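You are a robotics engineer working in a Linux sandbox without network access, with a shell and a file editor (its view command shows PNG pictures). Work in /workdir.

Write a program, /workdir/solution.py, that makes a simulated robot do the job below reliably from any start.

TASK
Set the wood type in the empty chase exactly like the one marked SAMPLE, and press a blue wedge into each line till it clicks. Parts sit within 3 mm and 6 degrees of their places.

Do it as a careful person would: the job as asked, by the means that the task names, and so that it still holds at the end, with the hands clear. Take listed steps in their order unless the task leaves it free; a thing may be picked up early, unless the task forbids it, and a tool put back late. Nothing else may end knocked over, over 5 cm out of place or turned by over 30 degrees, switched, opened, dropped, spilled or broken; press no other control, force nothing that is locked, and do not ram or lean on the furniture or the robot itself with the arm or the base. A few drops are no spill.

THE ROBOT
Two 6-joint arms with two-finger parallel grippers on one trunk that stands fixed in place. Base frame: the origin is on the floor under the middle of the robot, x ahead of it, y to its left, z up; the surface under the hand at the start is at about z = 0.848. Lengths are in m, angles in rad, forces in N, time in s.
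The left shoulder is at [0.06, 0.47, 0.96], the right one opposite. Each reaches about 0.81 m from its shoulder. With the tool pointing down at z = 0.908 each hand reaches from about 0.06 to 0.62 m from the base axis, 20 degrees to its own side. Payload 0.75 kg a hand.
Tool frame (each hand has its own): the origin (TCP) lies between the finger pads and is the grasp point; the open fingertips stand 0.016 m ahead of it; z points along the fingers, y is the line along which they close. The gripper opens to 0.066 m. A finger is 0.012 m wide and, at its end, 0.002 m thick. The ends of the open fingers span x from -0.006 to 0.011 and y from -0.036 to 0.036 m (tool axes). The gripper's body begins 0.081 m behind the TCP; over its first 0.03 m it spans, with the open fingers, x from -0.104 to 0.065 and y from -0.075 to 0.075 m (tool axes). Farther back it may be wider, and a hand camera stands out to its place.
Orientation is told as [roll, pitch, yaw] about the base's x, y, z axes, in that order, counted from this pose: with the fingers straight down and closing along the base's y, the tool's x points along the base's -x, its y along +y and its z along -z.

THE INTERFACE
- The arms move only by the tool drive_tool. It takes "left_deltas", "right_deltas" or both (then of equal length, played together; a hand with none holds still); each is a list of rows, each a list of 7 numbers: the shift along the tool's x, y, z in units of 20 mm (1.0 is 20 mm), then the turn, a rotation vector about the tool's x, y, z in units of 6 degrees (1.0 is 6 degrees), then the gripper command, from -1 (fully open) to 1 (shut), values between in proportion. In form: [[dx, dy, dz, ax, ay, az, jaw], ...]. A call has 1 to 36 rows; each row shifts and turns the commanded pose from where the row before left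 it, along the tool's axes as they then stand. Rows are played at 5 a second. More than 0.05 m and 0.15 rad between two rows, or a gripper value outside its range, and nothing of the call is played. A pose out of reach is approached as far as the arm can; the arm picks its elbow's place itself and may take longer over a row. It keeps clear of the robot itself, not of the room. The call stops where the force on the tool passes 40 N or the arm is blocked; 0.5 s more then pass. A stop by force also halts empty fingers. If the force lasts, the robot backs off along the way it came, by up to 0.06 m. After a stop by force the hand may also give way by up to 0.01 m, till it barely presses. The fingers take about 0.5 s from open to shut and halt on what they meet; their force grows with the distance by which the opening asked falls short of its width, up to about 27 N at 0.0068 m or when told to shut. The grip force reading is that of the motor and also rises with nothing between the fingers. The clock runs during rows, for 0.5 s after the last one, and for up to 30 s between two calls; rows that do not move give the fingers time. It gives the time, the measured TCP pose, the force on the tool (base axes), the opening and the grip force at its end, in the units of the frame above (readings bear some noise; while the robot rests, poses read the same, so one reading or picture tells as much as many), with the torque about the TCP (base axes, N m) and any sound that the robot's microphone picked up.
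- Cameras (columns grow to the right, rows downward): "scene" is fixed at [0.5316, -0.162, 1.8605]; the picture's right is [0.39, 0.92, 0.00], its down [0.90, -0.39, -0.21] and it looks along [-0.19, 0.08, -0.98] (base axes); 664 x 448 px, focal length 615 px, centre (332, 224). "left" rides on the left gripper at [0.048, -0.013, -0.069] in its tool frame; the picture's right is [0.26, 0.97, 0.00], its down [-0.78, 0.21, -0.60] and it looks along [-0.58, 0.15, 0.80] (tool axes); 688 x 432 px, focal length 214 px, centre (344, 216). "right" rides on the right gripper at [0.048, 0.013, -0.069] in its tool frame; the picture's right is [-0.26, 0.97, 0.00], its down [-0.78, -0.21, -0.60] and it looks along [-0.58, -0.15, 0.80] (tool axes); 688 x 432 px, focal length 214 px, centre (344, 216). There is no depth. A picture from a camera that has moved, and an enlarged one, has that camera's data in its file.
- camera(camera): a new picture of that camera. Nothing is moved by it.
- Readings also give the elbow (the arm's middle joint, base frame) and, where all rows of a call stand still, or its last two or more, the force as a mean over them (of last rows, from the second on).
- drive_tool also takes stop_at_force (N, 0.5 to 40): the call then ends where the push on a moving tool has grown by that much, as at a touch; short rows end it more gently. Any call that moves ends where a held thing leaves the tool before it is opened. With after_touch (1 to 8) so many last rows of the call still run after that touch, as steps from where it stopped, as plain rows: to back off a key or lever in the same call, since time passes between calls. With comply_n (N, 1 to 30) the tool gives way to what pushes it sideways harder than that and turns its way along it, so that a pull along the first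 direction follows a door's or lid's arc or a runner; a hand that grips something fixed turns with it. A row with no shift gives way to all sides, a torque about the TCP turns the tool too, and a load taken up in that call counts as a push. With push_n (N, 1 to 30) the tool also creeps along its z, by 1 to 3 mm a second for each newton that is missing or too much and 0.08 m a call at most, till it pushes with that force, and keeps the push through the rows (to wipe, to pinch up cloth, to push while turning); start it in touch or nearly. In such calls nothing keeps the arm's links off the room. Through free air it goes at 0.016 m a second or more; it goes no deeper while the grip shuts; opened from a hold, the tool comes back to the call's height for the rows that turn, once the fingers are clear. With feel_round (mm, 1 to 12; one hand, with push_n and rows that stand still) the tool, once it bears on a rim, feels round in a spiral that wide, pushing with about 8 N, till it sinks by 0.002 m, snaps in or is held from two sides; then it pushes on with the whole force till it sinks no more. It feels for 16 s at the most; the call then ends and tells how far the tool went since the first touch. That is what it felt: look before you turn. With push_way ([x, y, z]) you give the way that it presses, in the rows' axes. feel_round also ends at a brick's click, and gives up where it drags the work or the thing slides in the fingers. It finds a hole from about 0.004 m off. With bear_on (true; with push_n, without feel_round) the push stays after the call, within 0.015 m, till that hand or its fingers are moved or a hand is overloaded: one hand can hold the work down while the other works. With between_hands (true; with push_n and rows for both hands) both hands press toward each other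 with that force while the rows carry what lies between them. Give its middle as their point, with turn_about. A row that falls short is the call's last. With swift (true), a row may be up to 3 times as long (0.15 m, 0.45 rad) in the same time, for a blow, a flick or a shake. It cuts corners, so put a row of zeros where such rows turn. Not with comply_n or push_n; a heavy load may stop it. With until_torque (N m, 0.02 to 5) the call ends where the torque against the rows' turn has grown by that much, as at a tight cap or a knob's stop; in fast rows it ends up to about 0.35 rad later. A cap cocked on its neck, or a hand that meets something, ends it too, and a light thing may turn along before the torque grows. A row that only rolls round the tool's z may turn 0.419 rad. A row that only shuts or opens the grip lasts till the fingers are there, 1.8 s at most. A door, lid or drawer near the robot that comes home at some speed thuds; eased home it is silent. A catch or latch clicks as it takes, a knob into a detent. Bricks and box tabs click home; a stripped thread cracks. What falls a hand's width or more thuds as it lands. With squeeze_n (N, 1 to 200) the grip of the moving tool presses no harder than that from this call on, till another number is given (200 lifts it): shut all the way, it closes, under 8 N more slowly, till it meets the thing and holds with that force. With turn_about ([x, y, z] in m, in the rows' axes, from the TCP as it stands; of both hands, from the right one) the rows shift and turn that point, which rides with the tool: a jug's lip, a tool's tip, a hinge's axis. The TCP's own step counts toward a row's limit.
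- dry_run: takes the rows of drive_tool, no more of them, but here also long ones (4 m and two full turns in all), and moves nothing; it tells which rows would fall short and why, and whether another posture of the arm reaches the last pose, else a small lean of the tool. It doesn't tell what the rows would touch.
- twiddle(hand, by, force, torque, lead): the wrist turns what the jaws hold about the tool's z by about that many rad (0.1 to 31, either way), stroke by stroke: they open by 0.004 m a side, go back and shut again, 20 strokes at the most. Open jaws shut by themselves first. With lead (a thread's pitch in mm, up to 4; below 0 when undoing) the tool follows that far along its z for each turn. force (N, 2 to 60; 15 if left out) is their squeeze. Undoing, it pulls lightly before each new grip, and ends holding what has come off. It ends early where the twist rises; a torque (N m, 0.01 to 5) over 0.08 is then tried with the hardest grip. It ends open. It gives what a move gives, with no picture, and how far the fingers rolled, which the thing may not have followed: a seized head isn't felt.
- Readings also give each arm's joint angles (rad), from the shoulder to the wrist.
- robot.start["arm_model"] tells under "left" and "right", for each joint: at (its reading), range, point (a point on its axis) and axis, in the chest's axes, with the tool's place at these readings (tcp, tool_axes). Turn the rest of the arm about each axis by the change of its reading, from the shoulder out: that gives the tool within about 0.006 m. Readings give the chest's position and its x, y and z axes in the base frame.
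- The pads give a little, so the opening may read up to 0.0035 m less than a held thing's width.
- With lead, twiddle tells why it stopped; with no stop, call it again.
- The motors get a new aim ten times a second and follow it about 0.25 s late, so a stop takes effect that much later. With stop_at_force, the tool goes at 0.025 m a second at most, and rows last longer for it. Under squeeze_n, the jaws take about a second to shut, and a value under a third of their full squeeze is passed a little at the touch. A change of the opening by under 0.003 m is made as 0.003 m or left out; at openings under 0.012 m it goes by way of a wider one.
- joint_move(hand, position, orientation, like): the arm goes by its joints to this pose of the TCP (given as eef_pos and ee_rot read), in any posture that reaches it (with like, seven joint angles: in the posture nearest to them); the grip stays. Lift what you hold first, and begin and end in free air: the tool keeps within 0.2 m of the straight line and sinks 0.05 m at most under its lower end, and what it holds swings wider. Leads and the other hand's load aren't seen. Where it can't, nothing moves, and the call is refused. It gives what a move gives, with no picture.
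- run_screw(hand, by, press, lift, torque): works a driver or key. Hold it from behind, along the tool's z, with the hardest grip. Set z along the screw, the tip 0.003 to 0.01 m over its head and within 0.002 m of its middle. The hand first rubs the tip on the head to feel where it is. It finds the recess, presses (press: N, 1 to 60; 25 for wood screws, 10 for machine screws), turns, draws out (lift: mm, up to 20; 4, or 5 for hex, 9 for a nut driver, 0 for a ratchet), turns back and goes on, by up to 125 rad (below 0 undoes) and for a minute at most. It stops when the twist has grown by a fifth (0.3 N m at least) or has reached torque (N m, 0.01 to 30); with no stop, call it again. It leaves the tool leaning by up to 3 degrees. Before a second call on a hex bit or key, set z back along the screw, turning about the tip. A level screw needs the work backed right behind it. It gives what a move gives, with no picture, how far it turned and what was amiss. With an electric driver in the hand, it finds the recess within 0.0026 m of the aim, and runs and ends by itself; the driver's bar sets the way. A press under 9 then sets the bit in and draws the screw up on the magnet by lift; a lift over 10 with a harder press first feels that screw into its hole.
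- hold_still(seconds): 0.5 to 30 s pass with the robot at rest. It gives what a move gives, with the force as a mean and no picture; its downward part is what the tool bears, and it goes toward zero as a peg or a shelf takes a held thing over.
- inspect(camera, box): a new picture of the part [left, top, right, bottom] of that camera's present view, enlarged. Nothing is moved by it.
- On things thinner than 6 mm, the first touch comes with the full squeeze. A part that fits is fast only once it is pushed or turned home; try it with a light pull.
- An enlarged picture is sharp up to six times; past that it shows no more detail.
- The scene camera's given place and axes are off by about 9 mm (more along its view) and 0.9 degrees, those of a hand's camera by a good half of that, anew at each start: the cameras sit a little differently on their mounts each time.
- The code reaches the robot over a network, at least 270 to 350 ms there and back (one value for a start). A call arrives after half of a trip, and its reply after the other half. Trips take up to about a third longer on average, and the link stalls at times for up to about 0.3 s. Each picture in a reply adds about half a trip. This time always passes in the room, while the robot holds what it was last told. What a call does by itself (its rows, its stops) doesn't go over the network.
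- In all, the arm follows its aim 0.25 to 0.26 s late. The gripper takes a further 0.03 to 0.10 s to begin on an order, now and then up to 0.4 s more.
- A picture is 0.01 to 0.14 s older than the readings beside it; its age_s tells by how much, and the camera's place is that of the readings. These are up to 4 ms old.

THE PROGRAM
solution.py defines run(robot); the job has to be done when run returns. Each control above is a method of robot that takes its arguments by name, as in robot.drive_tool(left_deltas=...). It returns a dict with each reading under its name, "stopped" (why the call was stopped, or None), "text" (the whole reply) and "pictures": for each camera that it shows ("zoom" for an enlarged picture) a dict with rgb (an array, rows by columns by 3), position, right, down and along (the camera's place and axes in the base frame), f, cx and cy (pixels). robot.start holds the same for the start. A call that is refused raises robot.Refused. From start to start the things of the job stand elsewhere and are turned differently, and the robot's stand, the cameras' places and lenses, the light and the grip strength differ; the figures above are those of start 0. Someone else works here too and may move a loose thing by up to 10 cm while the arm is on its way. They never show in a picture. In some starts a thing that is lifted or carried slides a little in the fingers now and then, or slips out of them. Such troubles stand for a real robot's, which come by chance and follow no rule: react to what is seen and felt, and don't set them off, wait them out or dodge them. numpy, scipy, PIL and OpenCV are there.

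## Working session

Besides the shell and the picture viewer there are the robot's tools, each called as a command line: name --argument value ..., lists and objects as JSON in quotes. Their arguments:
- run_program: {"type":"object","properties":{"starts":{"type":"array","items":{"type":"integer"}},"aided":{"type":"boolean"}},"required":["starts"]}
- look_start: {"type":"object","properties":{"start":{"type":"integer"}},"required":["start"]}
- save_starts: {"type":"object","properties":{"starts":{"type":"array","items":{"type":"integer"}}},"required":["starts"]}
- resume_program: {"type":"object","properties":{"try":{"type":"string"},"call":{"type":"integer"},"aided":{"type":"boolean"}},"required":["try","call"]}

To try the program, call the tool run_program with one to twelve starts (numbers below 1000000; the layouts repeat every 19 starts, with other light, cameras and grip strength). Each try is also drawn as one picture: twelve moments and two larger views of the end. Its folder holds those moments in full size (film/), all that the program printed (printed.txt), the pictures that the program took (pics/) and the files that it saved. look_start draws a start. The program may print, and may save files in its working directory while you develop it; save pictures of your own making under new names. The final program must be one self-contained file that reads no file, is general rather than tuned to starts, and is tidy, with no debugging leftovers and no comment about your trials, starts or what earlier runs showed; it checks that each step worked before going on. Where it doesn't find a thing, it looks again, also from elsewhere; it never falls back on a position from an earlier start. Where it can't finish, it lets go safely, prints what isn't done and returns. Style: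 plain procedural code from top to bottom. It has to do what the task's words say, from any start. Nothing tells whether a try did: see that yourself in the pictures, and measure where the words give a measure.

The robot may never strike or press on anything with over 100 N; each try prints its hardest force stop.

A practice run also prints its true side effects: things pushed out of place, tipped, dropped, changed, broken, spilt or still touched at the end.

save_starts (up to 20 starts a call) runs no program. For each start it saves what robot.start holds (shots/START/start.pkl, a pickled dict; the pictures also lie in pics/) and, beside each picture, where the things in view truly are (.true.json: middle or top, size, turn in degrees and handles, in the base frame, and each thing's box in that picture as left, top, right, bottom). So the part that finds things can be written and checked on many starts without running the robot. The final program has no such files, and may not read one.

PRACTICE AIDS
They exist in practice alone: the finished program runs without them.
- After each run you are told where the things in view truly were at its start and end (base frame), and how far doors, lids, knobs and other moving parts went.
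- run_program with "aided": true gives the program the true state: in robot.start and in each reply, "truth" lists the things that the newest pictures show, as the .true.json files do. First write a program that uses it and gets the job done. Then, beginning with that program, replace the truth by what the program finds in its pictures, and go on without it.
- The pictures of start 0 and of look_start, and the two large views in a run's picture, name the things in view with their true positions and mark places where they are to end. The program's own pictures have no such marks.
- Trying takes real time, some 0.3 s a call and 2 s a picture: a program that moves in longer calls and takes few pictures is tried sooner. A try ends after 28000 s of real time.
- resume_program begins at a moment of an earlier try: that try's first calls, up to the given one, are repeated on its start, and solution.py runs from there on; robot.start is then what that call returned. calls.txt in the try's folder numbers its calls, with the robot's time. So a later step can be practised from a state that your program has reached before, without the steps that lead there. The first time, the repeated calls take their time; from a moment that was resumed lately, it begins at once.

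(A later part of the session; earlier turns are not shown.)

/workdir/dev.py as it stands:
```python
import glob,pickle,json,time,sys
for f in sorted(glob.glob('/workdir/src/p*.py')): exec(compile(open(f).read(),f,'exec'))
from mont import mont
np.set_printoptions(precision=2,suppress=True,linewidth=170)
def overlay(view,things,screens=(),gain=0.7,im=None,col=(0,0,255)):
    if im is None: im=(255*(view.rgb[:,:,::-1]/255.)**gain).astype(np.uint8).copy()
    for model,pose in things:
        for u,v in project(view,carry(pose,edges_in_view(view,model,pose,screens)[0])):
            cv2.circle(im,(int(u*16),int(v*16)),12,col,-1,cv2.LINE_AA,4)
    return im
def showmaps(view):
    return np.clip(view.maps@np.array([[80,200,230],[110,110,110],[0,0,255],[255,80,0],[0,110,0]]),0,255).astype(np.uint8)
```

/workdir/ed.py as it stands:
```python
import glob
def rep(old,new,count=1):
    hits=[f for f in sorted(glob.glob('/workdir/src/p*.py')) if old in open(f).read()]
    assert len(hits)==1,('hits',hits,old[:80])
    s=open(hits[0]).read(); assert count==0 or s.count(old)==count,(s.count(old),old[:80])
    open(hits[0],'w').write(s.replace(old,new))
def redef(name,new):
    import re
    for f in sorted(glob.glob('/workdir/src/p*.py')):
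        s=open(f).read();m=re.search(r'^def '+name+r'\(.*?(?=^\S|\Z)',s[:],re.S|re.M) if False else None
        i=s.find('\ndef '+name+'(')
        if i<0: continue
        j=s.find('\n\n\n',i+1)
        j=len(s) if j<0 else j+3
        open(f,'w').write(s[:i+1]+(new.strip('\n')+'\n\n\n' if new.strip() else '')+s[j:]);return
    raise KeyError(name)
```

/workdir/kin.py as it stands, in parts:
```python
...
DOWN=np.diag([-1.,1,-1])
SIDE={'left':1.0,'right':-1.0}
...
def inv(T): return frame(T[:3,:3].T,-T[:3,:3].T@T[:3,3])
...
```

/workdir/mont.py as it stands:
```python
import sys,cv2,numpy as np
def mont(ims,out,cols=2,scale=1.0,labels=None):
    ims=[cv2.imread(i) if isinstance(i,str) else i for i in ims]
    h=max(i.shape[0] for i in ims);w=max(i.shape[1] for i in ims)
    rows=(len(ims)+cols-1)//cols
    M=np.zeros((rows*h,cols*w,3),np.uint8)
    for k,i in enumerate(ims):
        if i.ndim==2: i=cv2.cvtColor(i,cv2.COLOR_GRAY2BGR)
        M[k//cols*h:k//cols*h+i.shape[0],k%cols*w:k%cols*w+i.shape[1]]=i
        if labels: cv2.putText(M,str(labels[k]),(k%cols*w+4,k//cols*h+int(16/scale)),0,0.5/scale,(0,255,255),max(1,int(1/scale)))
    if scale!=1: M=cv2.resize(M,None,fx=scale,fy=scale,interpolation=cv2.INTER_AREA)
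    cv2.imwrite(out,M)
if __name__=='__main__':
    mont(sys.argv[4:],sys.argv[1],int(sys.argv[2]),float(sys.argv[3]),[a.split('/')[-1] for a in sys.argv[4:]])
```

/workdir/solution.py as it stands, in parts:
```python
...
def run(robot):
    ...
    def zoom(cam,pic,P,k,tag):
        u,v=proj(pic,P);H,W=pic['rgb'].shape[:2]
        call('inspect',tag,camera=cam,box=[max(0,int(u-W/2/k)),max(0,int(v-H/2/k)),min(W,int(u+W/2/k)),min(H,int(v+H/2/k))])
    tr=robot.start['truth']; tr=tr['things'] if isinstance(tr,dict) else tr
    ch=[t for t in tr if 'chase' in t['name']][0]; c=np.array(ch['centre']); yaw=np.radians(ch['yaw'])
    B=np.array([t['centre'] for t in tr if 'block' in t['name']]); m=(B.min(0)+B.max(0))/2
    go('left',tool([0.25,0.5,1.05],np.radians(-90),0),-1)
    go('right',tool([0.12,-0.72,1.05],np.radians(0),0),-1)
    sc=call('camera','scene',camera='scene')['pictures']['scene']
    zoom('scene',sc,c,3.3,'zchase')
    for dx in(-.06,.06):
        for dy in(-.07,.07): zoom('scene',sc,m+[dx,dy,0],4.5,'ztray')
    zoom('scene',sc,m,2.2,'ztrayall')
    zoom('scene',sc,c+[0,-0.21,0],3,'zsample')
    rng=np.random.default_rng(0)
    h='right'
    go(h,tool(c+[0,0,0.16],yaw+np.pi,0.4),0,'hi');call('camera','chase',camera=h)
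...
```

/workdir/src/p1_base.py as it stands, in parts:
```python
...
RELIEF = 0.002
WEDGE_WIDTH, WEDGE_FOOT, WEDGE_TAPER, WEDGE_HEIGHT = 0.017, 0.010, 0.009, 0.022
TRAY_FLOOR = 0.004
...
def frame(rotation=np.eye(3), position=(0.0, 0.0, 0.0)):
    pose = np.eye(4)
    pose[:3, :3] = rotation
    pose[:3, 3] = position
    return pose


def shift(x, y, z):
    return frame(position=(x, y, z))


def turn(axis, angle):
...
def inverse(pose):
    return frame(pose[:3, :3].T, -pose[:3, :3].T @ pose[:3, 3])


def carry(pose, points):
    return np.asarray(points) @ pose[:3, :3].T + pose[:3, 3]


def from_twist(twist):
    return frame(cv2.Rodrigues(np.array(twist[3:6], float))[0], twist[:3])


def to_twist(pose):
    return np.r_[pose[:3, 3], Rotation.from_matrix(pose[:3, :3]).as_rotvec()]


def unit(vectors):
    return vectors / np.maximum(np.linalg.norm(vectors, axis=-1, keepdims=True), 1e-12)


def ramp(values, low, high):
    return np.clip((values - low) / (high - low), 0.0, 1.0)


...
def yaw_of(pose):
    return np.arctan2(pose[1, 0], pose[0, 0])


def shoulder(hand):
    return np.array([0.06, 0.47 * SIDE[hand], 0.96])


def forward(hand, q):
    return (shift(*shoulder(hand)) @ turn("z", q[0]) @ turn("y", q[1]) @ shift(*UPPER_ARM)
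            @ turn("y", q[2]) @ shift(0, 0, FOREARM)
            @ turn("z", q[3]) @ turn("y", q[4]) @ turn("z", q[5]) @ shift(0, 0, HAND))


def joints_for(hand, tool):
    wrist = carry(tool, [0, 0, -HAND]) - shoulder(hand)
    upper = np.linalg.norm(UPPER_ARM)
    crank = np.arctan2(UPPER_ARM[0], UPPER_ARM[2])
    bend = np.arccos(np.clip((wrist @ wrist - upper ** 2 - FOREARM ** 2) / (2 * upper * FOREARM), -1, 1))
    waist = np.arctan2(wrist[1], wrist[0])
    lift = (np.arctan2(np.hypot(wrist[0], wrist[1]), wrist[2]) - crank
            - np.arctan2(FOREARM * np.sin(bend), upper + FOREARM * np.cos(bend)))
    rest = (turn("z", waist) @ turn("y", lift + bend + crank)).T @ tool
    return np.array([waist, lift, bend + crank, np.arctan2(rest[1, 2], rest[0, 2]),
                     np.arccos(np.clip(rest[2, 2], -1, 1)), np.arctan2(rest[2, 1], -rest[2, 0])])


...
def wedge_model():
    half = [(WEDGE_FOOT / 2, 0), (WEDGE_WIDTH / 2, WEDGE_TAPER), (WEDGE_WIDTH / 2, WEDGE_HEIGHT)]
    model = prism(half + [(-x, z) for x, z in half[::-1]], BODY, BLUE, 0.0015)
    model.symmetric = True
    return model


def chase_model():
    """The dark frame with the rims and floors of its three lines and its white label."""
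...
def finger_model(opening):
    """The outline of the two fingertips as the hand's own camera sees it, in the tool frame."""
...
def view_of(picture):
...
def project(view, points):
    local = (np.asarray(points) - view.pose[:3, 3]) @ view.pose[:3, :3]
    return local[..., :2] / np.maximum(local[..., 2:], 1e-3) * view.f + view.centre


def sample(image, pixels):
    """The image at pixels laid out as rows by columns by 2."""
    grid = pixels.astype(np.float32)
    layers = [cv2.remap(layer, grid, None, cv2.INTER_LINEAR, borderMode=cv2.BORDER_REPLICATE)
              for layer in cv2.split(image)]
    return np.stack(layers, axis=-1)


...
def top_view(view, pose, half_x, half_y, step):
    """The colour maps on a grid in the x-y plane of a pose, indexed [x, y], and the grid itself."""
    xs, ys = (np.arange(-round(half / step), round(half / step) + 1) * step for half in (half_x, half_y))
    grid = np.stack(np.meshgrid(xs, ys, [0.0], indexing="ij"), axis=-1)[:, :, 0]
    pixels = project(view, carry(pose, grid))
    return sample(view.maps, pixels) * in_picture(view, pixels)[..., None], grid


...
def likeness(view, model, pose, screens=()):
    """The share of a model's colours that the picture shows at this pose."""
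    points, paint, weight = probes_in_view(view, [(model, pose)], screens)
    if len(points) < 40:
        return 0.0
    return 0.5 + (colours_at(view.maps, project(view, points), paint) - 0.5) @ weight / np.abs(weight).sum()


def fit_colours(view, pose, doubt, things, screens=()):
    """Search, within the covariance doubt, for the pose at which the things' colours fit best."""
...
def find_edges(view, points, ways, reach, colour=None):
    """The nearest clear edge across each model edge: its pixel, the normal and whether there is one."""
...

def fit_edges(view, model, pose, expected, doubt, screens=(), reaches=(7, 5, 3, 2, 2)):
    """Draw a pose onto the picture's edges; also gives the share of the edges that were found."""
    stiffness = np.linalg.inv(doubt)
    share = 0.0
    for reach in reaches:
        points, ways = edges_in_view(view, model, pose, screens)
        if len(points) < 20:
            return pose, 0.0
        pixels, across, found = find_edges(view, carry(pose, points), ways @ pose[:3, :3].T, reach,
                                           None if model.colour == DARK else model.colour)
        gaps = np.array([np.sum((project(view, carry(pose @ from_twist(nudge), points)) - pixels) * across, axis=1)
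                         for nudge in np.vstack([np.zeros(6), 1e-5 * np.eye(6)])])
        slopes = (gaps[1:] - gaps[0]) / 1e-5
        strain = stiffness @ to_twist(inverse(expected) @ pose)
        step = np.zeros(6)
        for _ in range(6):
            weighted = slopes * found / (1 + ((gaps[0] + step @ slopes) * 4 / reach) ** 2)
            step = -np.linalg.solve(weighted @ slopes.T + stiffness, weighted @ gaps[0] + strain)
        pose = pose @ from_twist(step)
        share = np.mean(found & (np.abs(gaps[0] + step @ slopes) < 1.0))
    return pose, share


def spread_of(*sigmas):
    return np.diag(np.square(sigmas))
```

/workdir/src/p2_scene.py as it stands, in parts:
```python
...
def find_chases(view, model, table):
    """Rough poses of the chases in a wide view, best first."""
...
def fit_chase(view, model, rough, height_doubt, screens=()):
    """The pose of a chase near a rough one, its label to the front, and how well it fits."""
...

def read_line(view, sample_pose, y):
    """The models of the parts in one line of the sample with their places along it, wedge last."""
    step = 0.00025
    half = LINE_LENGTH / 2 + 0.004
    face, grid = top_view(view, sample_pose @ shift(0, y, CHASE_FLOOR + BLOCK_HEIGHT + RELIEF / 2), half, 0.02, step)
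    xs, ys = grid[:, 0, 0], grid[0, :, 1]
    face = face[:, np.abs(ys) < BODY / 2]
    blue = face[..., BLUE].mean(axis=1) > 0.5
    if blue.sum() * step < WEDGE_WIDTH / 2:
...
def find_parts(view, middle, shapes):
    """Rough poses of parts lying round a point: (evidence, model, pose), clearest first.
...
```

```bash
cd /workdir; python3 - <<'EOF'
from ed import *
rep("0.017, 0.010, 0.009, 0.022","0.0165, 0.011, 0.008, 0.0215")
redef('joints_for','''
def joints_for(hand, tools):
    """Joint angles for one tool pose or a stack of them."""
    x, y, z = np.moveaxis(tools[..., :3, 3] - HAND * tools[..., :3, 2] - shoulder(hand), -1, 0)
    upper, crank = np.linalg.norm(UPPER_ARM), np.arctan2(UPPER_ARM[0], UPPER_ARM[2])
    bend = np.arccos(np.clip((x * x + y * y + z * z - upper ** 2 - FOREARM ** 2) / (2 * upper * FOREARM), -1, 1))
    waist = np.arctan2(y, x)
    pitch = np.arctan2(np.hypot(x, y), z) - np.arctan2(FOREARM * np.sin(bend), upper + FOREARM * np.cos(bend)) + bend
    ahead = np.stack([np.cos(waist) * np.sin(pitch), np.sin(waist) * np.sin(pitch), np.cos(pitch)], axis=-1)
    aside = np.stack([-np.sin(waist), np.cos(waist), np.zeros_like(waist)], axis=-1)
    rest = np.stack([np.cross(aside, ahead), aside, ahead], axis=-2) @ tools[..., :3, :3]
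    return np.stack([waist, pitch - bend - crank, bend + crank, np.arctan2(rest[..., 1, 2], rest[..., 0, 2]),
                     np.arccos(np.clip(rest[..., 2, 2], -1, 1)), np.arctan2(rest[..., 2, 1], -rest[..., 2, 0])], axis=-1)
''')
redef('read_line','''
def block_model(glyph, step, colour):
    """A block whose face bears the glyph, a mask indexed [x, y] that spans the whole face."""
    model = box(len(glyph) * step, BODY, BLOCK_HEIGHT, WOOD, 0.0015)
    cells = np.clip((model.skin[:, 0, :2] + model.size[:2] / 2) / step, 0, np.array(glyph.shape) - 1).astype(int)
    raised = glyph[cells[:, 0], cells[:, 1]] & (model.skin[:, 1, 2] > 0.5)
    model.paint[raised] = colour
    model.skin[raised, 0, 2] += RELIEF
    cut = glyph[ndimage.find_objects(glyph.astype(int))[0]]
    model.glyph = cv2.resize(cut.astype(np.float32), (16, 16), interpolation=cv2.INTER_AREA)
    model.symmetric = np.abs(model.glyph - model.glyph[::-1, ::-1]).mean() < 0.09
    return model


def read_line(view, sample_pose, y):
    """The parts in one line of the sample as (model, place along the line), the wedge last."""
    step = 0.00025
    plane = sample_pose @ shift(0, y, CHASE_FLOOR + BLOCK_HEIGHT)
    face, grid = top_view(view, plane @ shift(0, 0, RELIEF / 2), LINE_LENGTH / 2, BODY / 2, step)
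    blue = face[..., BLUE].mean(axis=1) > 0.5
    if blue.sum() * step < WEDGE_WIDTH / 2:
        return None
    wedge_end = int(np.sign(grid[blue, 0, 0].mean()))
    gap = round(WEDGE_WIDTH / step) + 2
    first, last = (gap, len(face)) if wedge_end < 0 else (0, len(face) - gap)
    inside = np.s_[first + 4:last - 4, 6:-6]
    ink = np.zeros(face.shape[:2], bool)
    ink[inside] = face[inside][..., WOOD] < 0.5
    labels, count = ndimage.label(ndimage.binary_opening(ink, np.ones((5, 5))))
    glyphs = [labels == k for k in range(1, count + 1) if np.sum(labels == k) * step ** 2 > 6e-5]
    spans = [np.flatnonzero(glyph.any(axis=1))[[0, -1]] for glyph in glyphs]
    tone = sample(view.tones, project(view, carry(plane, grid)))[..., 0]
    groove = np.percentile(ndimage.gaussian_filter1d(tone, 1.5, axis=0, order=2), 30, axis=1)
    seams = [first]
    for (_, end), (start, _) in zip(spans, spans[1:]):
        seams.append(end + 6 + groove[end + 6:start - 5].argmax() if start - end > 16 else (start + end + 1) // 2)
    seams.append(last)
    line = []
    for glyph, start, end in zip(glyphs, seams, seams[1:]):
        if not 0.008 < (end - start) * step < 0.036:
            return None
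        model = block_model(glyph[start:end], step, RED if face[..., RED][glyph].mean() > 0.4 else DARK)
        line.append((model, (start + end - len(face)) * step / 2))
    return line[::wedge_end] + [(wedge_model(), wedge_end * (LINE_LENGTH - WEDGE_WIDTH) / 2)] if line else None
''')
rep("    model.symmetric = True\n    return model","    model.symmetric, model.glyph = True, np.zeros((16, 16))\n    return model")
EOF
cd src; cat >> p2_scene.py <<'EOF'
def take_view(job, camera, pose, point=None, span=None):
    """A picture from a camera standing at pose, enlarged so that it spans so much round a point."""
    wide = job.robot.start["pictures"][camera]
    size = np.array(wide["rgb"].shape[1::-1])
    zoom = 1.0
    if point is not None:
        local = carry(inverse(pose), point)
        zoom = min(6.0, size[1] * local[2] / (span * wide["f"]))
    if zoom < 1.15:
        return view_of(job.robot.camera(camera=camera)["pictures"][camera])
    half = size / zoom / 2
    middle = np.clip(local[:2] / local[2] * wide["f"] + [wide["cx"], wide["cy"]], half, size - half)
    corners = [int(round(value)) for value in np.r_[middle - half, middle + half]]
    return view_of(job.robot.inspect(camera=camera, box=corners)["pictures"]["zoom"])


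def scene_view(job, point=None, span=None):
    return take_view(job, "scene", job.scene_pose, point, span)


def filled_lines(pose):
    row = box(LINE_LENGTH - 0.004, BODY - 0.004, BLOCK_HEIGHT, WOOD, 0.05)
    return [(row, pose @ shift(0, y, CHASE_FLOOR)) for y in LINES]


def same_kind(a, b):
    return a.colour == b.colour and abs(a.size[0] - b.size[0]) < 0.002 and np.abs(a.glyph - b.glyph).mean() < 0.09


def read_sample(job):
    """Find both chases and note, line by line, which part goes where. True if all was clear."""
    job.sample = job.chase = None
    for rough in find_chases(scene_view(job), job.frame, job.table):
        view = scene_view(job, rough[:3, 3], 0.27)
        full = top_view(view, rough @ shift(0, 0, 0.027), 0.07, 0.07, 0.002)[0][..., WOOD].mean() > 0.15
        pose, share = fit_chase(view, job.frame, rough, 0.015, filled_lines(rough) if full else ())
        if share > 0.6 and full:
            job.sample = pose
        elif share > 0.6:
            job.chase = pose
        if job.sample is not None and job.chase is not None:
            break
    else:
        return False
    job.table = job.chase[2, 3]
    job.kinds, job.lines = [], []
    for y in LINES:
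        line = read_line(scene_view(job, carry(job.sample, [0, y, 0.027]), 0.175), job.sample, y)
        if line is None:
            return False
        job.lines.append([])
        for model, x in line:
            if not any(same_kind(model, kind) for kind in job.kinds):
                job.kinds.append(model)
            kind = next(kind for kind in job.kinds if same_kind(model, kind))
            job.lines[-1].append(SimpleNamespace(model=kind, place=shift(x, y, CHASE_FLOOR), pose=None))
    return True


def parts_set(job, chase):
    return [(slot.model, chase @ slot.pose) for line in job.lines for slot in line if slot.pose is not None]


def find_tray(job, view):
    """The middle of the green tray and the points of its floor that are well off the rim."""
    plane = shift(0.45, 0.0, job.table + TRAY_FLOOR)
    maps, grid = top_view(view, plane, 0.35, 0.7, 0.004)
    labels, _ = ndimage.label(ndimage.binary_opening(maps[..., GREEN] > 0.5, np.ones((2, 2))))
    sizes = np.bincount(labels.ravel(), minlength=2)[1:]
    if sizes.max() < 800:
        return None
    middle, size, angle = cv2.minAreaRect(grid[labels == sizes.argmax() + 1][:, :2].astype(np.float32))
    pose = plane @ shift(*middle, 0) @ turn("z", np.radians(angle))
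    xs, ys = (np.linspace(-half, half, int(half / 0.005) + 2) for half in np.abs(np.array(size) / 2 - 0.036))
    return pose[:3, 3], carry(pose, [(x, y, 0) for x in xs for y in ys])


def survey(job):
    """Look the table over from the scene camera: the chase, the tray and the loose parts."""
    wide = scene_view(job)
    middle, job.floor = find_tray(job, wide)
    view = scene_view(job, middle, 0.38)
    job.loose = []
    for _, model, pose in find_parts(view, shift(*middle), [(kind, np.eye(4)) for kind in job.kinds]):
        if any(np.all(np.abs(carry(inverse(chase), pose[:3, 3])[:2]) < CHASE_SIZE[:2] / 2) for chase in (job.chase, job.sample)):
            continue
        doubt = spread_of(0.001, 0.001, 1e-5, 1e-5, 1e-5, 0.06)
        pose = fit_colours(view, pose, doubt, [(model, pose)])
        pose, share = fit_edges(view, model, pose, pose, doubt, reaches=(2, 1.5))
        if likeness(view, model, pose) > 0.82:
            job.loose.append((model, pose))


EOF
cat > p3_arm.py <<'EOF'
# ---------------------------------------------------------------- the arms

def new_arm(start, hand):
    """What is known of an arm: its aim, its friction, its camera's mount and its reading errors."""
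    aim = frame(Rotation.from_euler("xyz", start[hand + "_ee_rot"]).as_matrix() @ DOWN, start[hand + "_eef_pos"])
    doubt = spread_of(0.008, 0.008, 0.008, 0.015, 0.015, 0.015, 0.014, 0.014, 0.012, 0.015,
                      0.003, 0.003, 0.003, 0.04, 0.04, 0.04)
    return SimpleNamespace(aim=aim, opening=0.066, mount=inverse(aim) @ view_of(start["pictures"][hand]).pose,
                           bias=np.array([0.0, -0.005, 0.0, 0.0, -0.01, 0.0]),
                           friction=np.array([0.003, 0.016, 0.007, 0.003, 0.006, 0.004]),
                           errors=np.zeros(16), doubt=doubt, drift=0.004 * doubt)


def read_joints(job, hand):
    rotation = Rotation.from_euler("xyz", job.reading[hand + "_ee_rot"]).as_matrix() @ DOWN
    return joints_for(hand, frame(rotation, job.reading[hand + "_eef_pos"]))


def true_tool(hand, errors, q):
    """The tool pose for read joints, given the errors of the joints, the scene frame and the tool."""
    return shift(*errors[6:9]) @ turn("z", errors[9]) @ forward(hand, q + errors[:6]) @ from_twist(errors[10:])


def joints_to_read(job, hand, tools):
    errors = job.arms[hand].errors
    scene = shift(*errors[6:9]) @ turn("z", errors[9])
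    return joints_for(hand, inverse(scene) @ tools @ inverse(from_twist(errors[10:]))) - errors[:6]


def tool_now(job, hand):
    return true_tool(hand, job.arms[hand].errors, read_joints(job, hand))


def play(job, hand, aims, **options):
    """Send a series of aims to an arm. False if the robot stopped short of them."""
    arm, rows = job.arms[hand], []
    for aim in aims:
        twist = to_twist(inverse(arm.aim) @ aim)
        count = int(max(np.linalg.norm(twist[:3]) / 0.045, np.linalg.norm(twist[3:]) / 0.14)) + 1
        for part in [arm.aim @ from_twist(twist * k / count) for k in range(1, count + 1)]:
            row = to_twist(inverse(arm.aim) @ part) / np.repeat([0.02, np.radians(6)], 3)
            rows.append([float(value) for value in row] + [float(1 - arm.opening / 0.033)])
            arm.aim = part
    for first in range(0, len(rows), 36):
        job.reading = job.robot.drive_tool(**{hand + "_deltas": rows[first:first + 36]}, **options)
        job.clicks += "click" in job.reading["text"]
        if job.reading["stopped"]:
            arm.aim = forward(hand, read_joints(job, hand))
            return False
    return True


def set_jaws(job, hand, opening):
    job.arms[hand].opening = opening
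    play(job, hand, [job.arms[hand].aim] * 2)
    return job.reading[hand + "_width"]


def move(job, hand, goals, step=0.03, free=True):
    """Go through tool poses on straight lines, leading each joint by its friction.

    After a move through free air, what is left over corrects the lead.
    """
    arm, q = job.arms[hand], read_joints(job, hand)
    aim, way, start, aims = joints_for(hand, arm.aim), np.zeros(6), tool_now(job, hand), []
    for goal in goals:
        first, last = joints_to_read(job, hand, start), joints_to_read(job, hand, goal)
        count = int(max(np.linalg.norm(goal[:3, 3] - start[:3, 3]) / step, np.abs(last - first).max() / 0.12)) + 1
        for share in np.arange(1, count + 1) / count:
            tool = true_tool(hand, arm.errors, first + share * (last - first))
            tool[:3, 3] = start[:3, 3] + share * (goal[:3, 3] - start[:3, 3])
            target = joints_to_read(job, hand, tool)
            moving = np.abs(target - q) > 0.001
            way[moving], q[moving] = np.sign(target - q)[moving], target[moving]
            aim[moving] = (q + arm.bias + way * arm.friction)[moving]
            aim[2] = max(aim[2], 0.42)
            aims.append(forward(hand, aim))
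        start = goal
    arrived = play(job, hand, aims + aims[-1:])
    if free and arrived:
        short = np.clip(q - read_joints(job, hand), -0.015, 0.015) * np.abs(way)
        arm.bias += 0.35 * short
        arm.friction = np.clip(arm.friction + 0.12 * way * short, 0.001, 0.04)
    return arrived


def settle(job, hand, goal, within=0.0015, tries=4):
    """Repeat small corrections till the fingertips are at the goal."""
    for attempt in range(tries + 1):
        miss = to_twist(inverse(goal @ shift(*PAD)) @ tool_now(job, hand) @ shift(*PAD))
        if np.linalg.norm(miss[:3]) < within and np.linalg.norm(miss[3:]) < 9 * within:
            return True
        if attempt < tries:
            move(job, hand, [goal], 0.01)
    return False


def raised(pose, height):
    return shift(0, 0, height) @ pose


def tool_over(point, heading, tilt):
    """The tool with its pads at a point, its camera toward heading and its fingers tilted that way."""
    return shift(*point) @ turn("z", heading + np.pi) @ frame(DOWN) @ turn("y", tilt) @ shift(*-PAD)


def travel(job, hand, goal):
    """Go up, across above everything that stands in the work area, and down to the goal."""
    here, level = tool_now(job, hand), job.table + 0.075
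    way = [raised(pose, max(0.0, level - pose[2, 3])) for pose in (here, goal)]
    return move(job, hand, way + [goal])


def park(job, hand):
    point, heading = ((0.30, 0.58, 1.02), -1.57) if hand == "left" else ((0.12, -0.22, 1.02), 2.2)
    goal = tool_over(point, heading, 0.0)
    if np.linalg.norm(goal[:3, 3] - tool_now(job, hand)[:3, 3]) > 0.04:
        move(job, hand, [raised(tool_now(job, hand), max(0.0, 0.97 - tool_now(job, hand)[2, 3])), goal], 0.04)


def hand_view(job, hand, point=None, span=None):
    tool = tool_now(job, hand)
    camera = tool @ job.arms[hand].mount
    view = take_view(job, hand, camera, point, span)
    view.pose, view.tool, view.opening = camera, tool, job.reading[hand + "_width"]
    return view


def fit_mount(views, mount):
    """The camera's pose on the hand from pictures of the fingertips, and the share of outline found."""
    offsets = np.stack(np.meshgrid(*[np.arange(-0.018, 0.0181, 0.0012)] * 3), axis=-1).reshape(-1, 3)
    score = -20 * np.sum(offsets ** 2, axis=1)
    for view in views:
        view.pose = mount
        points, ways = finger_model(view.opening).transpose(1, 0, 2)
        across = unit(project(view, points + 1e-4 * ways) - project(view, points))[:, ::-1] * [-1, 1]
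        light = cv2.GaussianBlur(np.minimum(view.tones.max(axis=2), 10), (0, 0), 2.5)
        pixels = project(view, points - offsets[:, None])
        score += np.tanh(sample(light, pixels - 5 * across) - sample(light, pixels + 5 * across)).mean(axis=(1, 2))
    fitted = shift(*offsets[score.argmax()]) @ mount
    stiffness = np.linalg.inv(spread_of(0.006, 0.006, 0.006, 0.003, 0.003, 0.003))
    for reach in (8, 6, 4, 3, 2):
        gaps, found = [], []
        for view in views:
            view.pose = fitted
            points, ways = finger_model(view.opening).transpose(1, 0, 2)
            pixels, across, clear = find_edges(view, points, ways, reach)
            moved = [carry(fitted @ from_twist(-nudge) @ inverse(fitted), points)
                     for nudge in np.vstack([np.zeros(6), 1e-5 * np.eye(6)])]
            gaps.append(np.sum((project(view, moved) - pixels) * across, axis=2))
            found.append(clear)
        step, share = robust_step(np.hstack(gaps), np.hstack(found), reach, stiffness, to_twist(inverse(mount) @ fitted))
        fitted = fitted @ from_twist(step)
    return fitted, share


def calibrate(job, hand):
    """Find where the hand's camera sits by looking at the fingertips over the table."""
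    views = []
    for k in range(6):
        job.arms[hand].opening = (0.064, 0.046)[k % 2]
        move(job, hand, [tool_over((0.42, SIDE[hand] * (0.38 - 0.05 * k), 1.03), -SIDE[hand] * np.pi / 2, 0.3)], 0.04)
        set_jaws(job, hand, job.arms[hand].opening)
        views.append(hand_view(job, hand, carry(tool_now(job, hand), [0.003, 0, 0]), 0.09))
        if k > 0:
            mount, share = fit_mount(views[-2:], job.arms[hand].mount)
            note("mount", hand, to_twist(inverse(job.arms[hand].mount) @ mount) * 1e3, share)
            if share > 0.7:
                job.arms[hand].mount = mount
                return True
    return False


def apparent_doubt(job, hand, pose):
    """How a thing's apparent pose depends on the arm's errors, and the covariance of that pose."""
    arm, q = job.arms[hand], read_joints(job, hand)
    believed = inverse(pose) @ true_tool(hand, arm.errors, q)
    slopes = np.array([to_twist(believed @ inverse(true_tool(hand, arm.errors + nudge, q)) @ pose)
                       for nudge in 1e-5 * np.eye(len(arm.errors))]).T / 1e-5
    return slopes, slopes @ arm.doubt @ slopes.T + spread_of(0.0015, 0.0015, 0.0015, 0.012, 0.012, 0.02)


def sight(job, hand, model, pose, beside, held=()):
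    """Measure a thing's pose with the hand's camera and learn the arm's errors from it.

    The things beside it help to find it. None if it isn't near the expected pose.
    """
    arm = job.arms[hand]
    slopes, doubt = apparent_doubt(job, hand, pose)
    blur = np.sqrt(np.trace(doubt[:3, :3]) / 3)
    view = hand_view(job, hand, carry(pose, [0, 0, model.size[2] / 2]), model.size.max() + 0.03 + 10 * blur)
    beside = [thing for thing in beside if np.linalg.norm(thing[1][:3, 3] - pose[:3, 3]) < 0.13]
    seen = fit_colours(view, pose, doubt, [(model, pose)] + (beside if blur > 0.005 else []), held)
    screens = list(held) + [(other, seen @ inverse(pose) @ place) for other, place in beside]
    seen, share = fit_edges(view, model, seen, pose, doubt, screens)
    match = likeness(view, model, seen, screens)
    note("sight", hand, model.size[0] * 1e3, "blur", blur * 1e3, to_twist(inverse(pose) @ seen) * 1e3, share, match, view=(view, model, seen, screens))
    if share < 0.55 or match < 0.8:
        return None
    gain = arm.doubt @ slopes.T @ np.linalg.inv(doubt)
    arm.errors += gain @ to_twist(inverse(pose) @ seen)
    arm.doubt = arm.doubt - gain @ slopes @ arm.doubt + arm.drift
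    return tool_now(job, hand) @ inverse(view.tool) @ seen


def sight_held(job, hand, model, grasp):
    """Measure how the part sits in the fingers. Gives the tool in the part's frame, or None."""
    if job.reading[hand + "_width"] < 0.006:
        return None
    pose = tool_now(job, hand) @ inverse(grasp)
    view = hand_view(job, hand, carry(pose, [0, 0, model.size[2] / 2]), 0.07)
    pad = grasp @ shift(*PAD)
    slopes = np.array([to_twist(pad @ from_twist(nudge) @ inverse(pad)) for nudge in 1e-5 * np.eye(6)]).T / 1e-5
    for slack in (1, 3):
        doubt = slopes @ spread_of(0.002 * slack, 0.0007, 0.002 * slack, 0.02, 0.08 * slack, 0.02) @ slopes.T
        seen = fit_colours(view, pose, doubt, [(model, pose)])
        seen, share = fit_edges(view, model, seen, pose, doubt)
        match = likeness(view, model, seen)
        note("held", hand, model.size[0] * 1e3, to_twist(inverse(pad) @ inverse(pose) @ seen @ pad) * 1e3, share, match, view=(view, model, seen, ()))
        if share > 0.55 and match > 0.8:
            return inverse(seen) @ view.tool
    return None


EOF
cat > p4_work.py <<'EOF'
# ---------------------------------------------------------------- planning

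def strain(job, hand, tools):
    """How unwelcome tool poses are to an arm; infinite where it can't take them."""
    q = joints_to_read(job, hand, tools)
    cost = 2 * ramp(q[..., 2], 0.95, 0.5) ** 2 + ramp(np.abs(q[..., 5]), 2.7, 2.95) ** 2
    able = (q[..., 2] > 0.5) & (np.abs(q[..., 5]) < 2.95) & (q[..., 1] < 1.17) & (q[..., 4] < 2.1) & (q[..., 4] > 0.3)
    return np.where(able, cost, np.inf)


def grasps_of(model):
    """Ways to hold an upright part by its top: tool poses in its frame, their widths and costs."""
    choices = [(quarter, tilt) for quarter in range(4) for tilt in np.radians(np.arange(-30, 46, 5))]
    tools = np.array([tool_over((0, 0, model.size[2] - 0.004), quarter * np.pi / 2, tilt) for quarter, tilt in choices])
    quarters, tilts = np.array(choices).T
    return tools, np.where(quarters % 2, model.size[0], BODY), ((tilts - 0.26) / 0.35) ** 2 + 0.3 * (quarters % 2)


def crowding(tools, widths, others):
    """How nearly the open fingers would meet other parts; infinite where they would."""
    tip = np.array([(x, side * out, z) for side in (-1, 1)
                    for x, out, z in ((0, 0.001, 0.014), (0.01, 0.001, 0.014), (-0.003, 0.007, 0.002), (0.013, 0.007, 0.002))])
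    tips = tip + np.sign(tip) * [0, 1, 0] * (widths[:, None, None] / 2 + 0.007)
    points = tips @ np.swapaxes(tools[..., :3, :3], -1, -2) + tools[..., None, :3, 3]
    room = np.full(tools.shape[:-2], 1.0)
    for model, pose in others:
        outside = np.abs(carry(inverse(pose), points) - [0, 0, model.size[2] / 2]) - model.size / 2
        room = np.minimum(room, outside.max(axis=-1).min(axis=-1))
    return np.where(room > -0.002, 4 * ramp(room, 0.008, -0.002) ** 2, np.inf)


def plan_move(job, model, pose, goals, goal_costs, others, across_only):
    """The cheapest way to take a part to one of the goals: (cost, hand, grasp, width, goal)."""
    tools, widths, costs = grasps_of(model)
    if across_only:
        costs = np.where(np.abs(tools[:, 1, 1]) > 0.9, costs + (tools[:, 0, 0] > 0), np.inf)
    costs = costs + crowding(pose @ tools, widths, others)
    plans = []
    for hand in SIDE:
        total = costs + strain(job, hand, pose @ tools) + strain(job, hand, goals[:, None] @ tools) + goal_costs[:, None]
        g, k = np.unravel_index(total.argmin(), total.shape)
        plans.append((total[g, k], hand, tools[k], widths[k], goals[g]))
    return min(plans, key=lambda plan: plan[0])


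def plan_relay(job, model, goal):
    """Poses on the tray, with what it would cost to set the part from each of them."""
    spots = np.array([shift(*point) for point in job.floor])[:, None] @ [turn("z", yaw) for yaw in job.upright + np.radians(np.arange(0, 360, 15))]
    spots = spots.reshape(-1, 4, 4)
    tools, _, costs = grasps_of(model)
    costs = np.where(np.abs(tools[:, 1, 1]) > 0.9, costs + (tools[:, 0, 0] > 0), np.inf)
    onward = np.full(len(spots), np.inf)
    for hand in SIDE:
        there = costs + strain(job, hand, goal @ tools)
        able = np.isfinite(there)
        if able.any():
            onward = np.minimum(onward, (there[able] + strain(job, hand, spots[:, None] @ tools[able])).min(axis=1))
    return spots, onward


def room_cost(job, spots, others):
    if not others:
        return np.zeros(len(spots))
    distance = np.linalg.norm(spots[:, None, :2, 3] - [pose[:2, 3] for _, pose in others], axis=2).min(axis=1)
    askew = np.abs(np.sin(2 * (np.arctan2(spots[:, 1, 0], spots[:, 0, 0]) - job.upright)))
    distance = distance - 0.006 * askew
    return np.where(distance > 0.047, ramp(distance, 0.058, 0.047) ** 2, np.inf)


def plan_step(job, slot):
    """The next move toward filling a slot: (part, plan, whether it ends in the chase)."""
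    goal, steps = job.chase @ slot.place, []
    spots, onward = plan_relay(job, slot.model, goal)
    spots, onward = spots[np.isfinite(onward)], onward[np.isfinite(onward)]
    for part in job.loose:
        if part[0] is not slot.model:
            continue
        others = [other for other in job.loose if other is not part]
        plan = plan_move(job, *part, goal[None], np.zeros(1), others, True)
        steps.append((plan[0], part, plan, True))
        if plan[0] < 1.5 or not len(spots):
            continue
        plan = plan_move(job, *part, spots, onward + room_cost(job, spots, others), others, False)
        steps.append((plan[0] + 1.0, part, plan, False))
        ideal = plan_move(job, *part, spots, onward, others, False)
        if ideal[0] + 3 < plan[0] and others:
            blocker = min(others, key=lambda other: np.linalg.norm(other[1][:2, 3] - ideal[4][:2, 3]))
            rest = [other for other in job.loose if other is not blocker]
            away = np.array([frame(blocker[1][:3, :3], point) for point in job.floor])
            plan = plan_move(job, *blocker, away, room_cost(job, away, job.loose + [(None, ideal[4])]), rest, False)
            steps.append((ideal[0] + 4.0 if np.isfinite(plan[0]) else np.inf, blocker, plan, False))
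    best = min(steps, key=lambda step: step[0], default=(np.inf,))
    return best[1:] if np.isfinite(best[0]) else None


# ---------------------------------------------------------------- handling the parts

def approach(job, hand, model, pose, grasp, beside, height, held=None):
    """Come down over a thing, looking at it, to a height above the grasp. Gives its pose or None."""
    arrived = False
    for _ in range(4):
        blur = np.sqrt(np.trace(apparent_doubt(job, hand, tool_now(job, hand))[1][:3, :3]) / 3)
        extra = 0.09 if blur > 0.008 else 0.0
        goal = raised(pose @ grasp, height + extra)
        move(job, hand, [goal]) if arrived else travel(job, hand, goal)
        arrived = True
        seen = sight(job, hand, model, pose, beside, [(held[0], tool_now(job, hand) @ inverse(held[1]))] if held else ())
        if seen is None or not extra:
            return seen
    return None


def pick(job, hand, part, grasp, width):
    """Take a loose part. Gives the tool's measured pose in the part's frame, or None."""
    model, pose = part
    job.arms[hand].opening = width + 0.015
    seen = approach(job, hand, model, pose, grasp, [other for other in job.loose if other is not part], 0.032)
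    if seen is None:
        return None
    goal = seen @ grasp
    settle(job, hand, raised(goal, 0.018), 0.002)
    move(job, hand, [goal], 0.008)
    ok = settle(job, hand, goal, 0.0018, 3)
    note("at grasp", ok, to_twist(inverse(goal) @ tool_now(job, hand)) * 1e3)
    grasp = inverse(seen) @ tool_now(job, hand)
    grasp = grasp @ shift(0, -np.dot(grasp[:3, 1], carry(grasp, PAD) - [0, 0, model.size[2] / 2]), 0)
    shut = set_jaws(job, hand, 0.0)
    note("shut", shut * 1e3, width * 1e3, job.reading[hand + "_gripper_force"])
    move(job, hand, [raised(goal, 0.04)], 0.015)
    return sight_held(job, hand, model, grasp)


def put_down(job, hand, model, grasp, width, spot):
    goal = spot @ grasp
    travel(job, hand, raised(goal, 0.03))
    grasp = sight_held(job, hand, model, grasp)
    if grasp is None:
        return False
    goal = spot @ grasp
    move(job, hand, [raised(goal, 0.01)], 0.01)
    for depth in (0.003, 0.007, 0.011):
        move(job, hand, [raised(goal, -depth)], 0.005, free=False)
        note("put", depth, to_twist(inverse(spot) @ tool_now(job, hand) @ inverse(grasp)) * 1e3, job.reading[hand + "_contact_force"])
        if tool_now(job, hand)[2, 3] > goal[2, 3] - depth + 0.002:
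            break
    set_jaws(job, hand, width + 0.015)
    move(job, hand, [raised(tool_now(job, hand), 0.035)], 0.012)
    return True


def set_part(job, hand, line, slot, grasp):
    model = slot.model
    way = np.sign(line[-1].place[0, 3])
    entry = slot.place @ shift(0.0 if slot is line[-1] else way * 0.008, 0, 0)
    rim = CHASE_SIZE[2] - CHASE_FLOOR
    chase = approach(job, hand, job.frame, job.chase, entry @ grasp, parts_set(job, job.chase), 0.035, (model, grasp))
    grasp = sight_held(job, hand, model, grasp)
    if chase is None or grasp is None:
        return False

    def at(across, height, roll, along=0.0):
        edge = shift(0, BODY / 2, 0)
        return chase @ entry @ shift(along, across, height) @ edge @ turn("x", -roll) @ inverse(edge) @ grasp

    def where(tag):
        twist = to_twist(inverse(chase @ slot.place) @ tool_now(job, hand) @ inverse(grasp))
        note(tag, twist * 1e3, job.reading[hand + "_contact_force"], job.reading.get("sound"))
        return twist

    move(job, hand, [at(-0.003, rim + 0.004, 0.1)], 0.008)
    settle(job, hand, at(-0.003, rim + 0.004, 0.1))
    where("hover")
    move(job, hand, [at(-0.003, rim - 0.005, 0.1), at(0.003, rim - 0.005, 0.1), at(0.002, 0.0, 0.05), at(0.0, -0.001, 0.0)], 0.002, free=False)
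    where("in")
    if slot is not line[-1]:
        move(job, hand, [at(0.0, 0.001, 0.0, -way * 0.013)], 0.003, free=False)
        where("slid")
    set_jaws(job, hand, 0.042)
    where("open")
    move(job, hand, [raised(chase @ slot.place @ grasp, 0.035)], 0.012)
    slot.pose = slot.place
    chase = sight(job, hand, job.frame, chase, parts_set(job, chase))
    if chase is not None:
        seen = sight(job, hand, model, chase @ slot.place, [p for p in parts_set(job, chase)][:-1])
        if seen is not None:
            note("RESULT", to_twist(inverse(chase @ slot.place) @ seen) * 1e3)
    return True


def run(robot):
    job = SimpleNamespace(robot=robot, reading=robot.start, clicks=0, frame=chase_model(), table=0.85,
                          scene_pose=view_of(robot.start["pictures"]["scene"]).pose,
                          arms={hand: new_arm(robot.start, hand) for hand in SIDE})
    for hand in SIDE:
        calibrate(job, hand)
        park(job, hand)
    note("sample", read_sample(job), [[round(s.model.size[0] * 1e3, 1) for s in line] for line in job.lines], len(job.kinds))
    survey(job)
    job.upright = np.angle(sum(np.exp(1j * yaw_of(pose)) for model, pose in job.loose if not model.symmetric))
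    for line in job.lines[:1]:
        for slot in line:
            for attempt in range(4):
                survey(job)
                job.loose = [(m, p @ turn("z", np.pi) if m.symmetric and np.cos(yaw_of(p) - job.upright) < 0 else p) for m, p in job.loose]
                job.chase, share = fit_chase(scene_view(job, job.chase[:3, 3], 0.27), job.frame, job.chase, 1e-5, parts_set(job, job.chase))
                step = plan_step(job, slot)
                note("survey", len(job.loose), job.chase[:2, 3] * 1e3, np.degrees(yaw_of(job.chase)), share)
                if step is None:
                    return
                part, (cost, hand, grasp, width, goal), final = step
                note("STEP", hand, part[0].size[0] * 1e3, part[1][:2, 3] * 1e3, goal[:2, 3] * 1e3, "cost", cost, "tilt", np.degrees(np.arcsin(grasp[2, 0])), final)
                grasp = pick(job, hand, part, grasp, width)
                if grasp is not None:
                    ok = set_part(job, hand, line, slot, grasp) if final else put_down(job, hand, part[0], grasp, width, goal)
                    if not ok:
                        return
                park(job, hand)
                if slot.pose is not None:
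                    break
    for hand in SIDE:
        note(hand, job.arms[hand].errors * 1e3, job.arms[hand].bias * 1e3, job.arms[hand].friction * 1e3)
EOF
cd ..; python3 - <<'EOF'
from ed import *
rep('''        slopes = (gaps[1:] - gaps[0]) / 1e-5
        strain = stiffness @ to_twist(inverse(expected) @ pose)
        step = np.zeros(6)
        for _ in range(6):
            weighted = slopes * found / (1 + ((gaps[0] + step @ slopes) * 4 / reach) ** 2)
            step = -np.linalg.solve(weighted @ slopes.T + stiffness, weighted @ gaps[0] + strain)
        pose = pose @ from_twist(step)
        share = np.mean(found & (np.abs(gaps[0] + step @ slopes) < 1.0))
''','''        step, share = robust_step(gaps, found, reach, stiffness, to_twist(inverse(expected) @ pose))
        pose = pose @ from_twist(step)
''')
rep('''def fit_edges(''','''def robust_step(gaps, found, reach, stiffness, offset):
    """The twist that closes the gaps (as they are, then with each axis nudged), and the share closed."""
    slopes, step = (gaps[1:] - gaps[0]) / 1e-5, np.zeros(6)
    for _ in range(6):
        weighted = slopes * found / (1 + ((gaps[0] + step @ slopes) * 4 / reach) ** 2)
        step = -np.linalg.solve(weighted @ slopes.T + stiffness, weighted @ gaps[0] + stiffness @ offset)
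    return step, np.mean(found & (np.abs(gaps[0] + step @ slopes) < 1.3))


def fit_edges(''')
EOF
cat > tail.py <<'EOF'


# ---- development harness
import pickle as _pk, time as _time, traceback as _tb
_N=[0]
def _fmt(a):
    if isinstance(a,np.ndarray): return '['+' '.join('%.1f'%x for x in a.ravel())+']'
    if isinstance(a,(float,np.floating)): return '%.2f'%a
    if isinstance(a,(list,tuple)): return '('+' '.join(_fmt(x) for x in a)+')'
    return str(a)
def note(*a,view=None):
    print('#%d'%_N[0],*[_fmt(x) for x in a],flush=True)
    if view is not None and _N[1:]:
        v,m,p,s=view
        _pk.dump((_N[0],a[0],v.pose,v.tool,v.opening,m if m.colour!=DARK else None,p,[(x.corners,y) for x,y in s]),_N[1]);_N[1].flush()
class _Proxy:
    def __init__(s,r):
        s.r=r;s.start=r.start;s.Refused=r.Refused;s.f=open('log.pkl','wb');s.dump('start',{},r.start);_N.append(open('fits.pkl','wb'))
    def dump(s,n,k,r):
        r=dict(r);r['pictures']={c:{a:b for a,b in p.items() if a!='rgb'} for c,p in r.get('pictures',{}).items()}
        _pk.dump((n,k,r),s.f);s.f.flush()
    def __getattr__(s,n):
        def f(**k):
            _N[0]+=1
            r=getattr(s.r,n)(**k);s.dump(n,k,r)
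            if n not in('camera','inspect'):
                odd=[l for l in r['text'].split('\n') if not l.startswith(('t:','left_','right_','chest','left joints allow','right joints allow'))]
                if odd or r['stopped']: note('!!',r['stopped'],odd)
            return r
        return f
_run=run
def run(robot):
    try: _run(_Proxy(robot))
    finally: note('cpu',_time.process_time())
EOF
cat > build.sh <<'EOF'
#!/bin/bash
cd /workdir; cat src/p*.py $1 tail.py > solution.py; python3 -m py_compile solution.py
EOF
chmod +x build.sh; ./build.sh
sed -i 's/^from mont import mont/from mont import mont\nexec(open("\/workdir\/tail.py").read().split("class _Proxy")[0])/' dev.py
cat > t3.py <<'EOF'
from dev import *
mounts=pickle.load(open('mounts.pkl','rb'));M=chase_model()
for st in (0,4,10):
    log=pickle.load(open(f'runs/005_start{st}/log.pkl','rb'));L={t:r for n,t,c,r in log}
    V={'left':[],'right':[]}
    for n,t,c,r in log:
        if n=='drive_tool': last=r
        if t=='jaw' and n=='camera': h=list(r['pictures'])[0]
        if t=='jawz' and last[h+'_width']>0.04:
            v=view_of(r['pictures']['zoom']);v.opening=last[h+'_width'];V[h].append(v)
    for h in V:
        a=new_arm(log[0][3],h);t=time.time();m,sh=fit_mount(V[h],a.mount);print(h,(m[:3,3]-a.mount[:3,3])*1e3,(carry(inverse(m),FINGERTIP)-carry(inverse(mounts[st,h]),FINGERTIP))*1e3,round(sh,2),round(time.time()-t,2))
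    v=view_of(L['scene']['pictures']['scene']);P=sorted(find_chases(v,M,0.85)[:2],key=lambda p:-p[1,3])
    vs=view_of(L['zsample']['pictures']['zoom'])
    S,sh=fit_chase(vs,M,P[1],0.015,filled_lines(P[1]))
    for y in LINES:
        l=read_line(vs,S,y);note(l and [(m.size[0]*1e3,np.abs(m.glyph-m.glyph[::-1,::-1]).mean()) for m,x in l])
EOF
python3 t3.py
```

```text
left [ 1.54 -5.86 -0.72] [ 0.05 -0.11  0.27] 0.91 0.66
right [-4.63 -0.77 -1.74] [-0.03 -0.12  0.25] 0.9 0.43
#0 ((25.50 0.51) (31.00 0.48) (31.00 0.46) (23.25 0.60) (24.00 0.28) (16.50 0.00))
#0 ((19.50 0.02) (23.25 0.60) (31.50 0.46) (10.75 0.05) (30.50 0.48) (19.25 0.03) (16.50 0.00))
#0 ((24.25 0.31) (28.00 0.02) (26.50 0.28) (31.75 0.46) (24.25 0.51) (16.50 0.00))
left [ 0.36  4.47 -2.45] [ 0.02 -0.13  0.31] 0.95 0.45
right [  9.38 -10.28 -10.82] [-0.01 -0.2   0.46] 0.85 0.4
#0 ((26.00 0.53) (31.25 0.47) (31.25 0.46) (23.50 0.62) (22.75 0.39) (16.50 0.00))
#0 ((20.00 0.03) (23.50 0.61) (31.75 0.47) (10.75 0.02) (30.50 0.46) (18.25 0.20) (16.50 0.00))
#0 ((25.00 0.35) (28.00 0.02) (26.75 0.26) (31.00 0.47) (24.00 0.53) (16.50 0.00))
left [ 3.18 -9.37  4.61] [ 0.11 -0.08  0.15] 0.89 0.4
right [ 0.24 -1.67  4.08] [-0.02 -0.17  0.38] 0.76 0.41
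#0 ((27.25 0.47) (29.25 0.47) (30.75 0.47) (23.50 0.61) (24.00 0.30) (16.50 0.00))
#0 ((19.50 0.02) (23.25 0.61) (31.25 0.46) (12.75 0.04) (28.75 0.48) (19.25 0.04) (16.50 0.00))
#0 ((24.50 0.30) (27.75 0.06) (26.50 0.29) (31.00 0.47) (25.00 0.52) (16.50 0.00))
```

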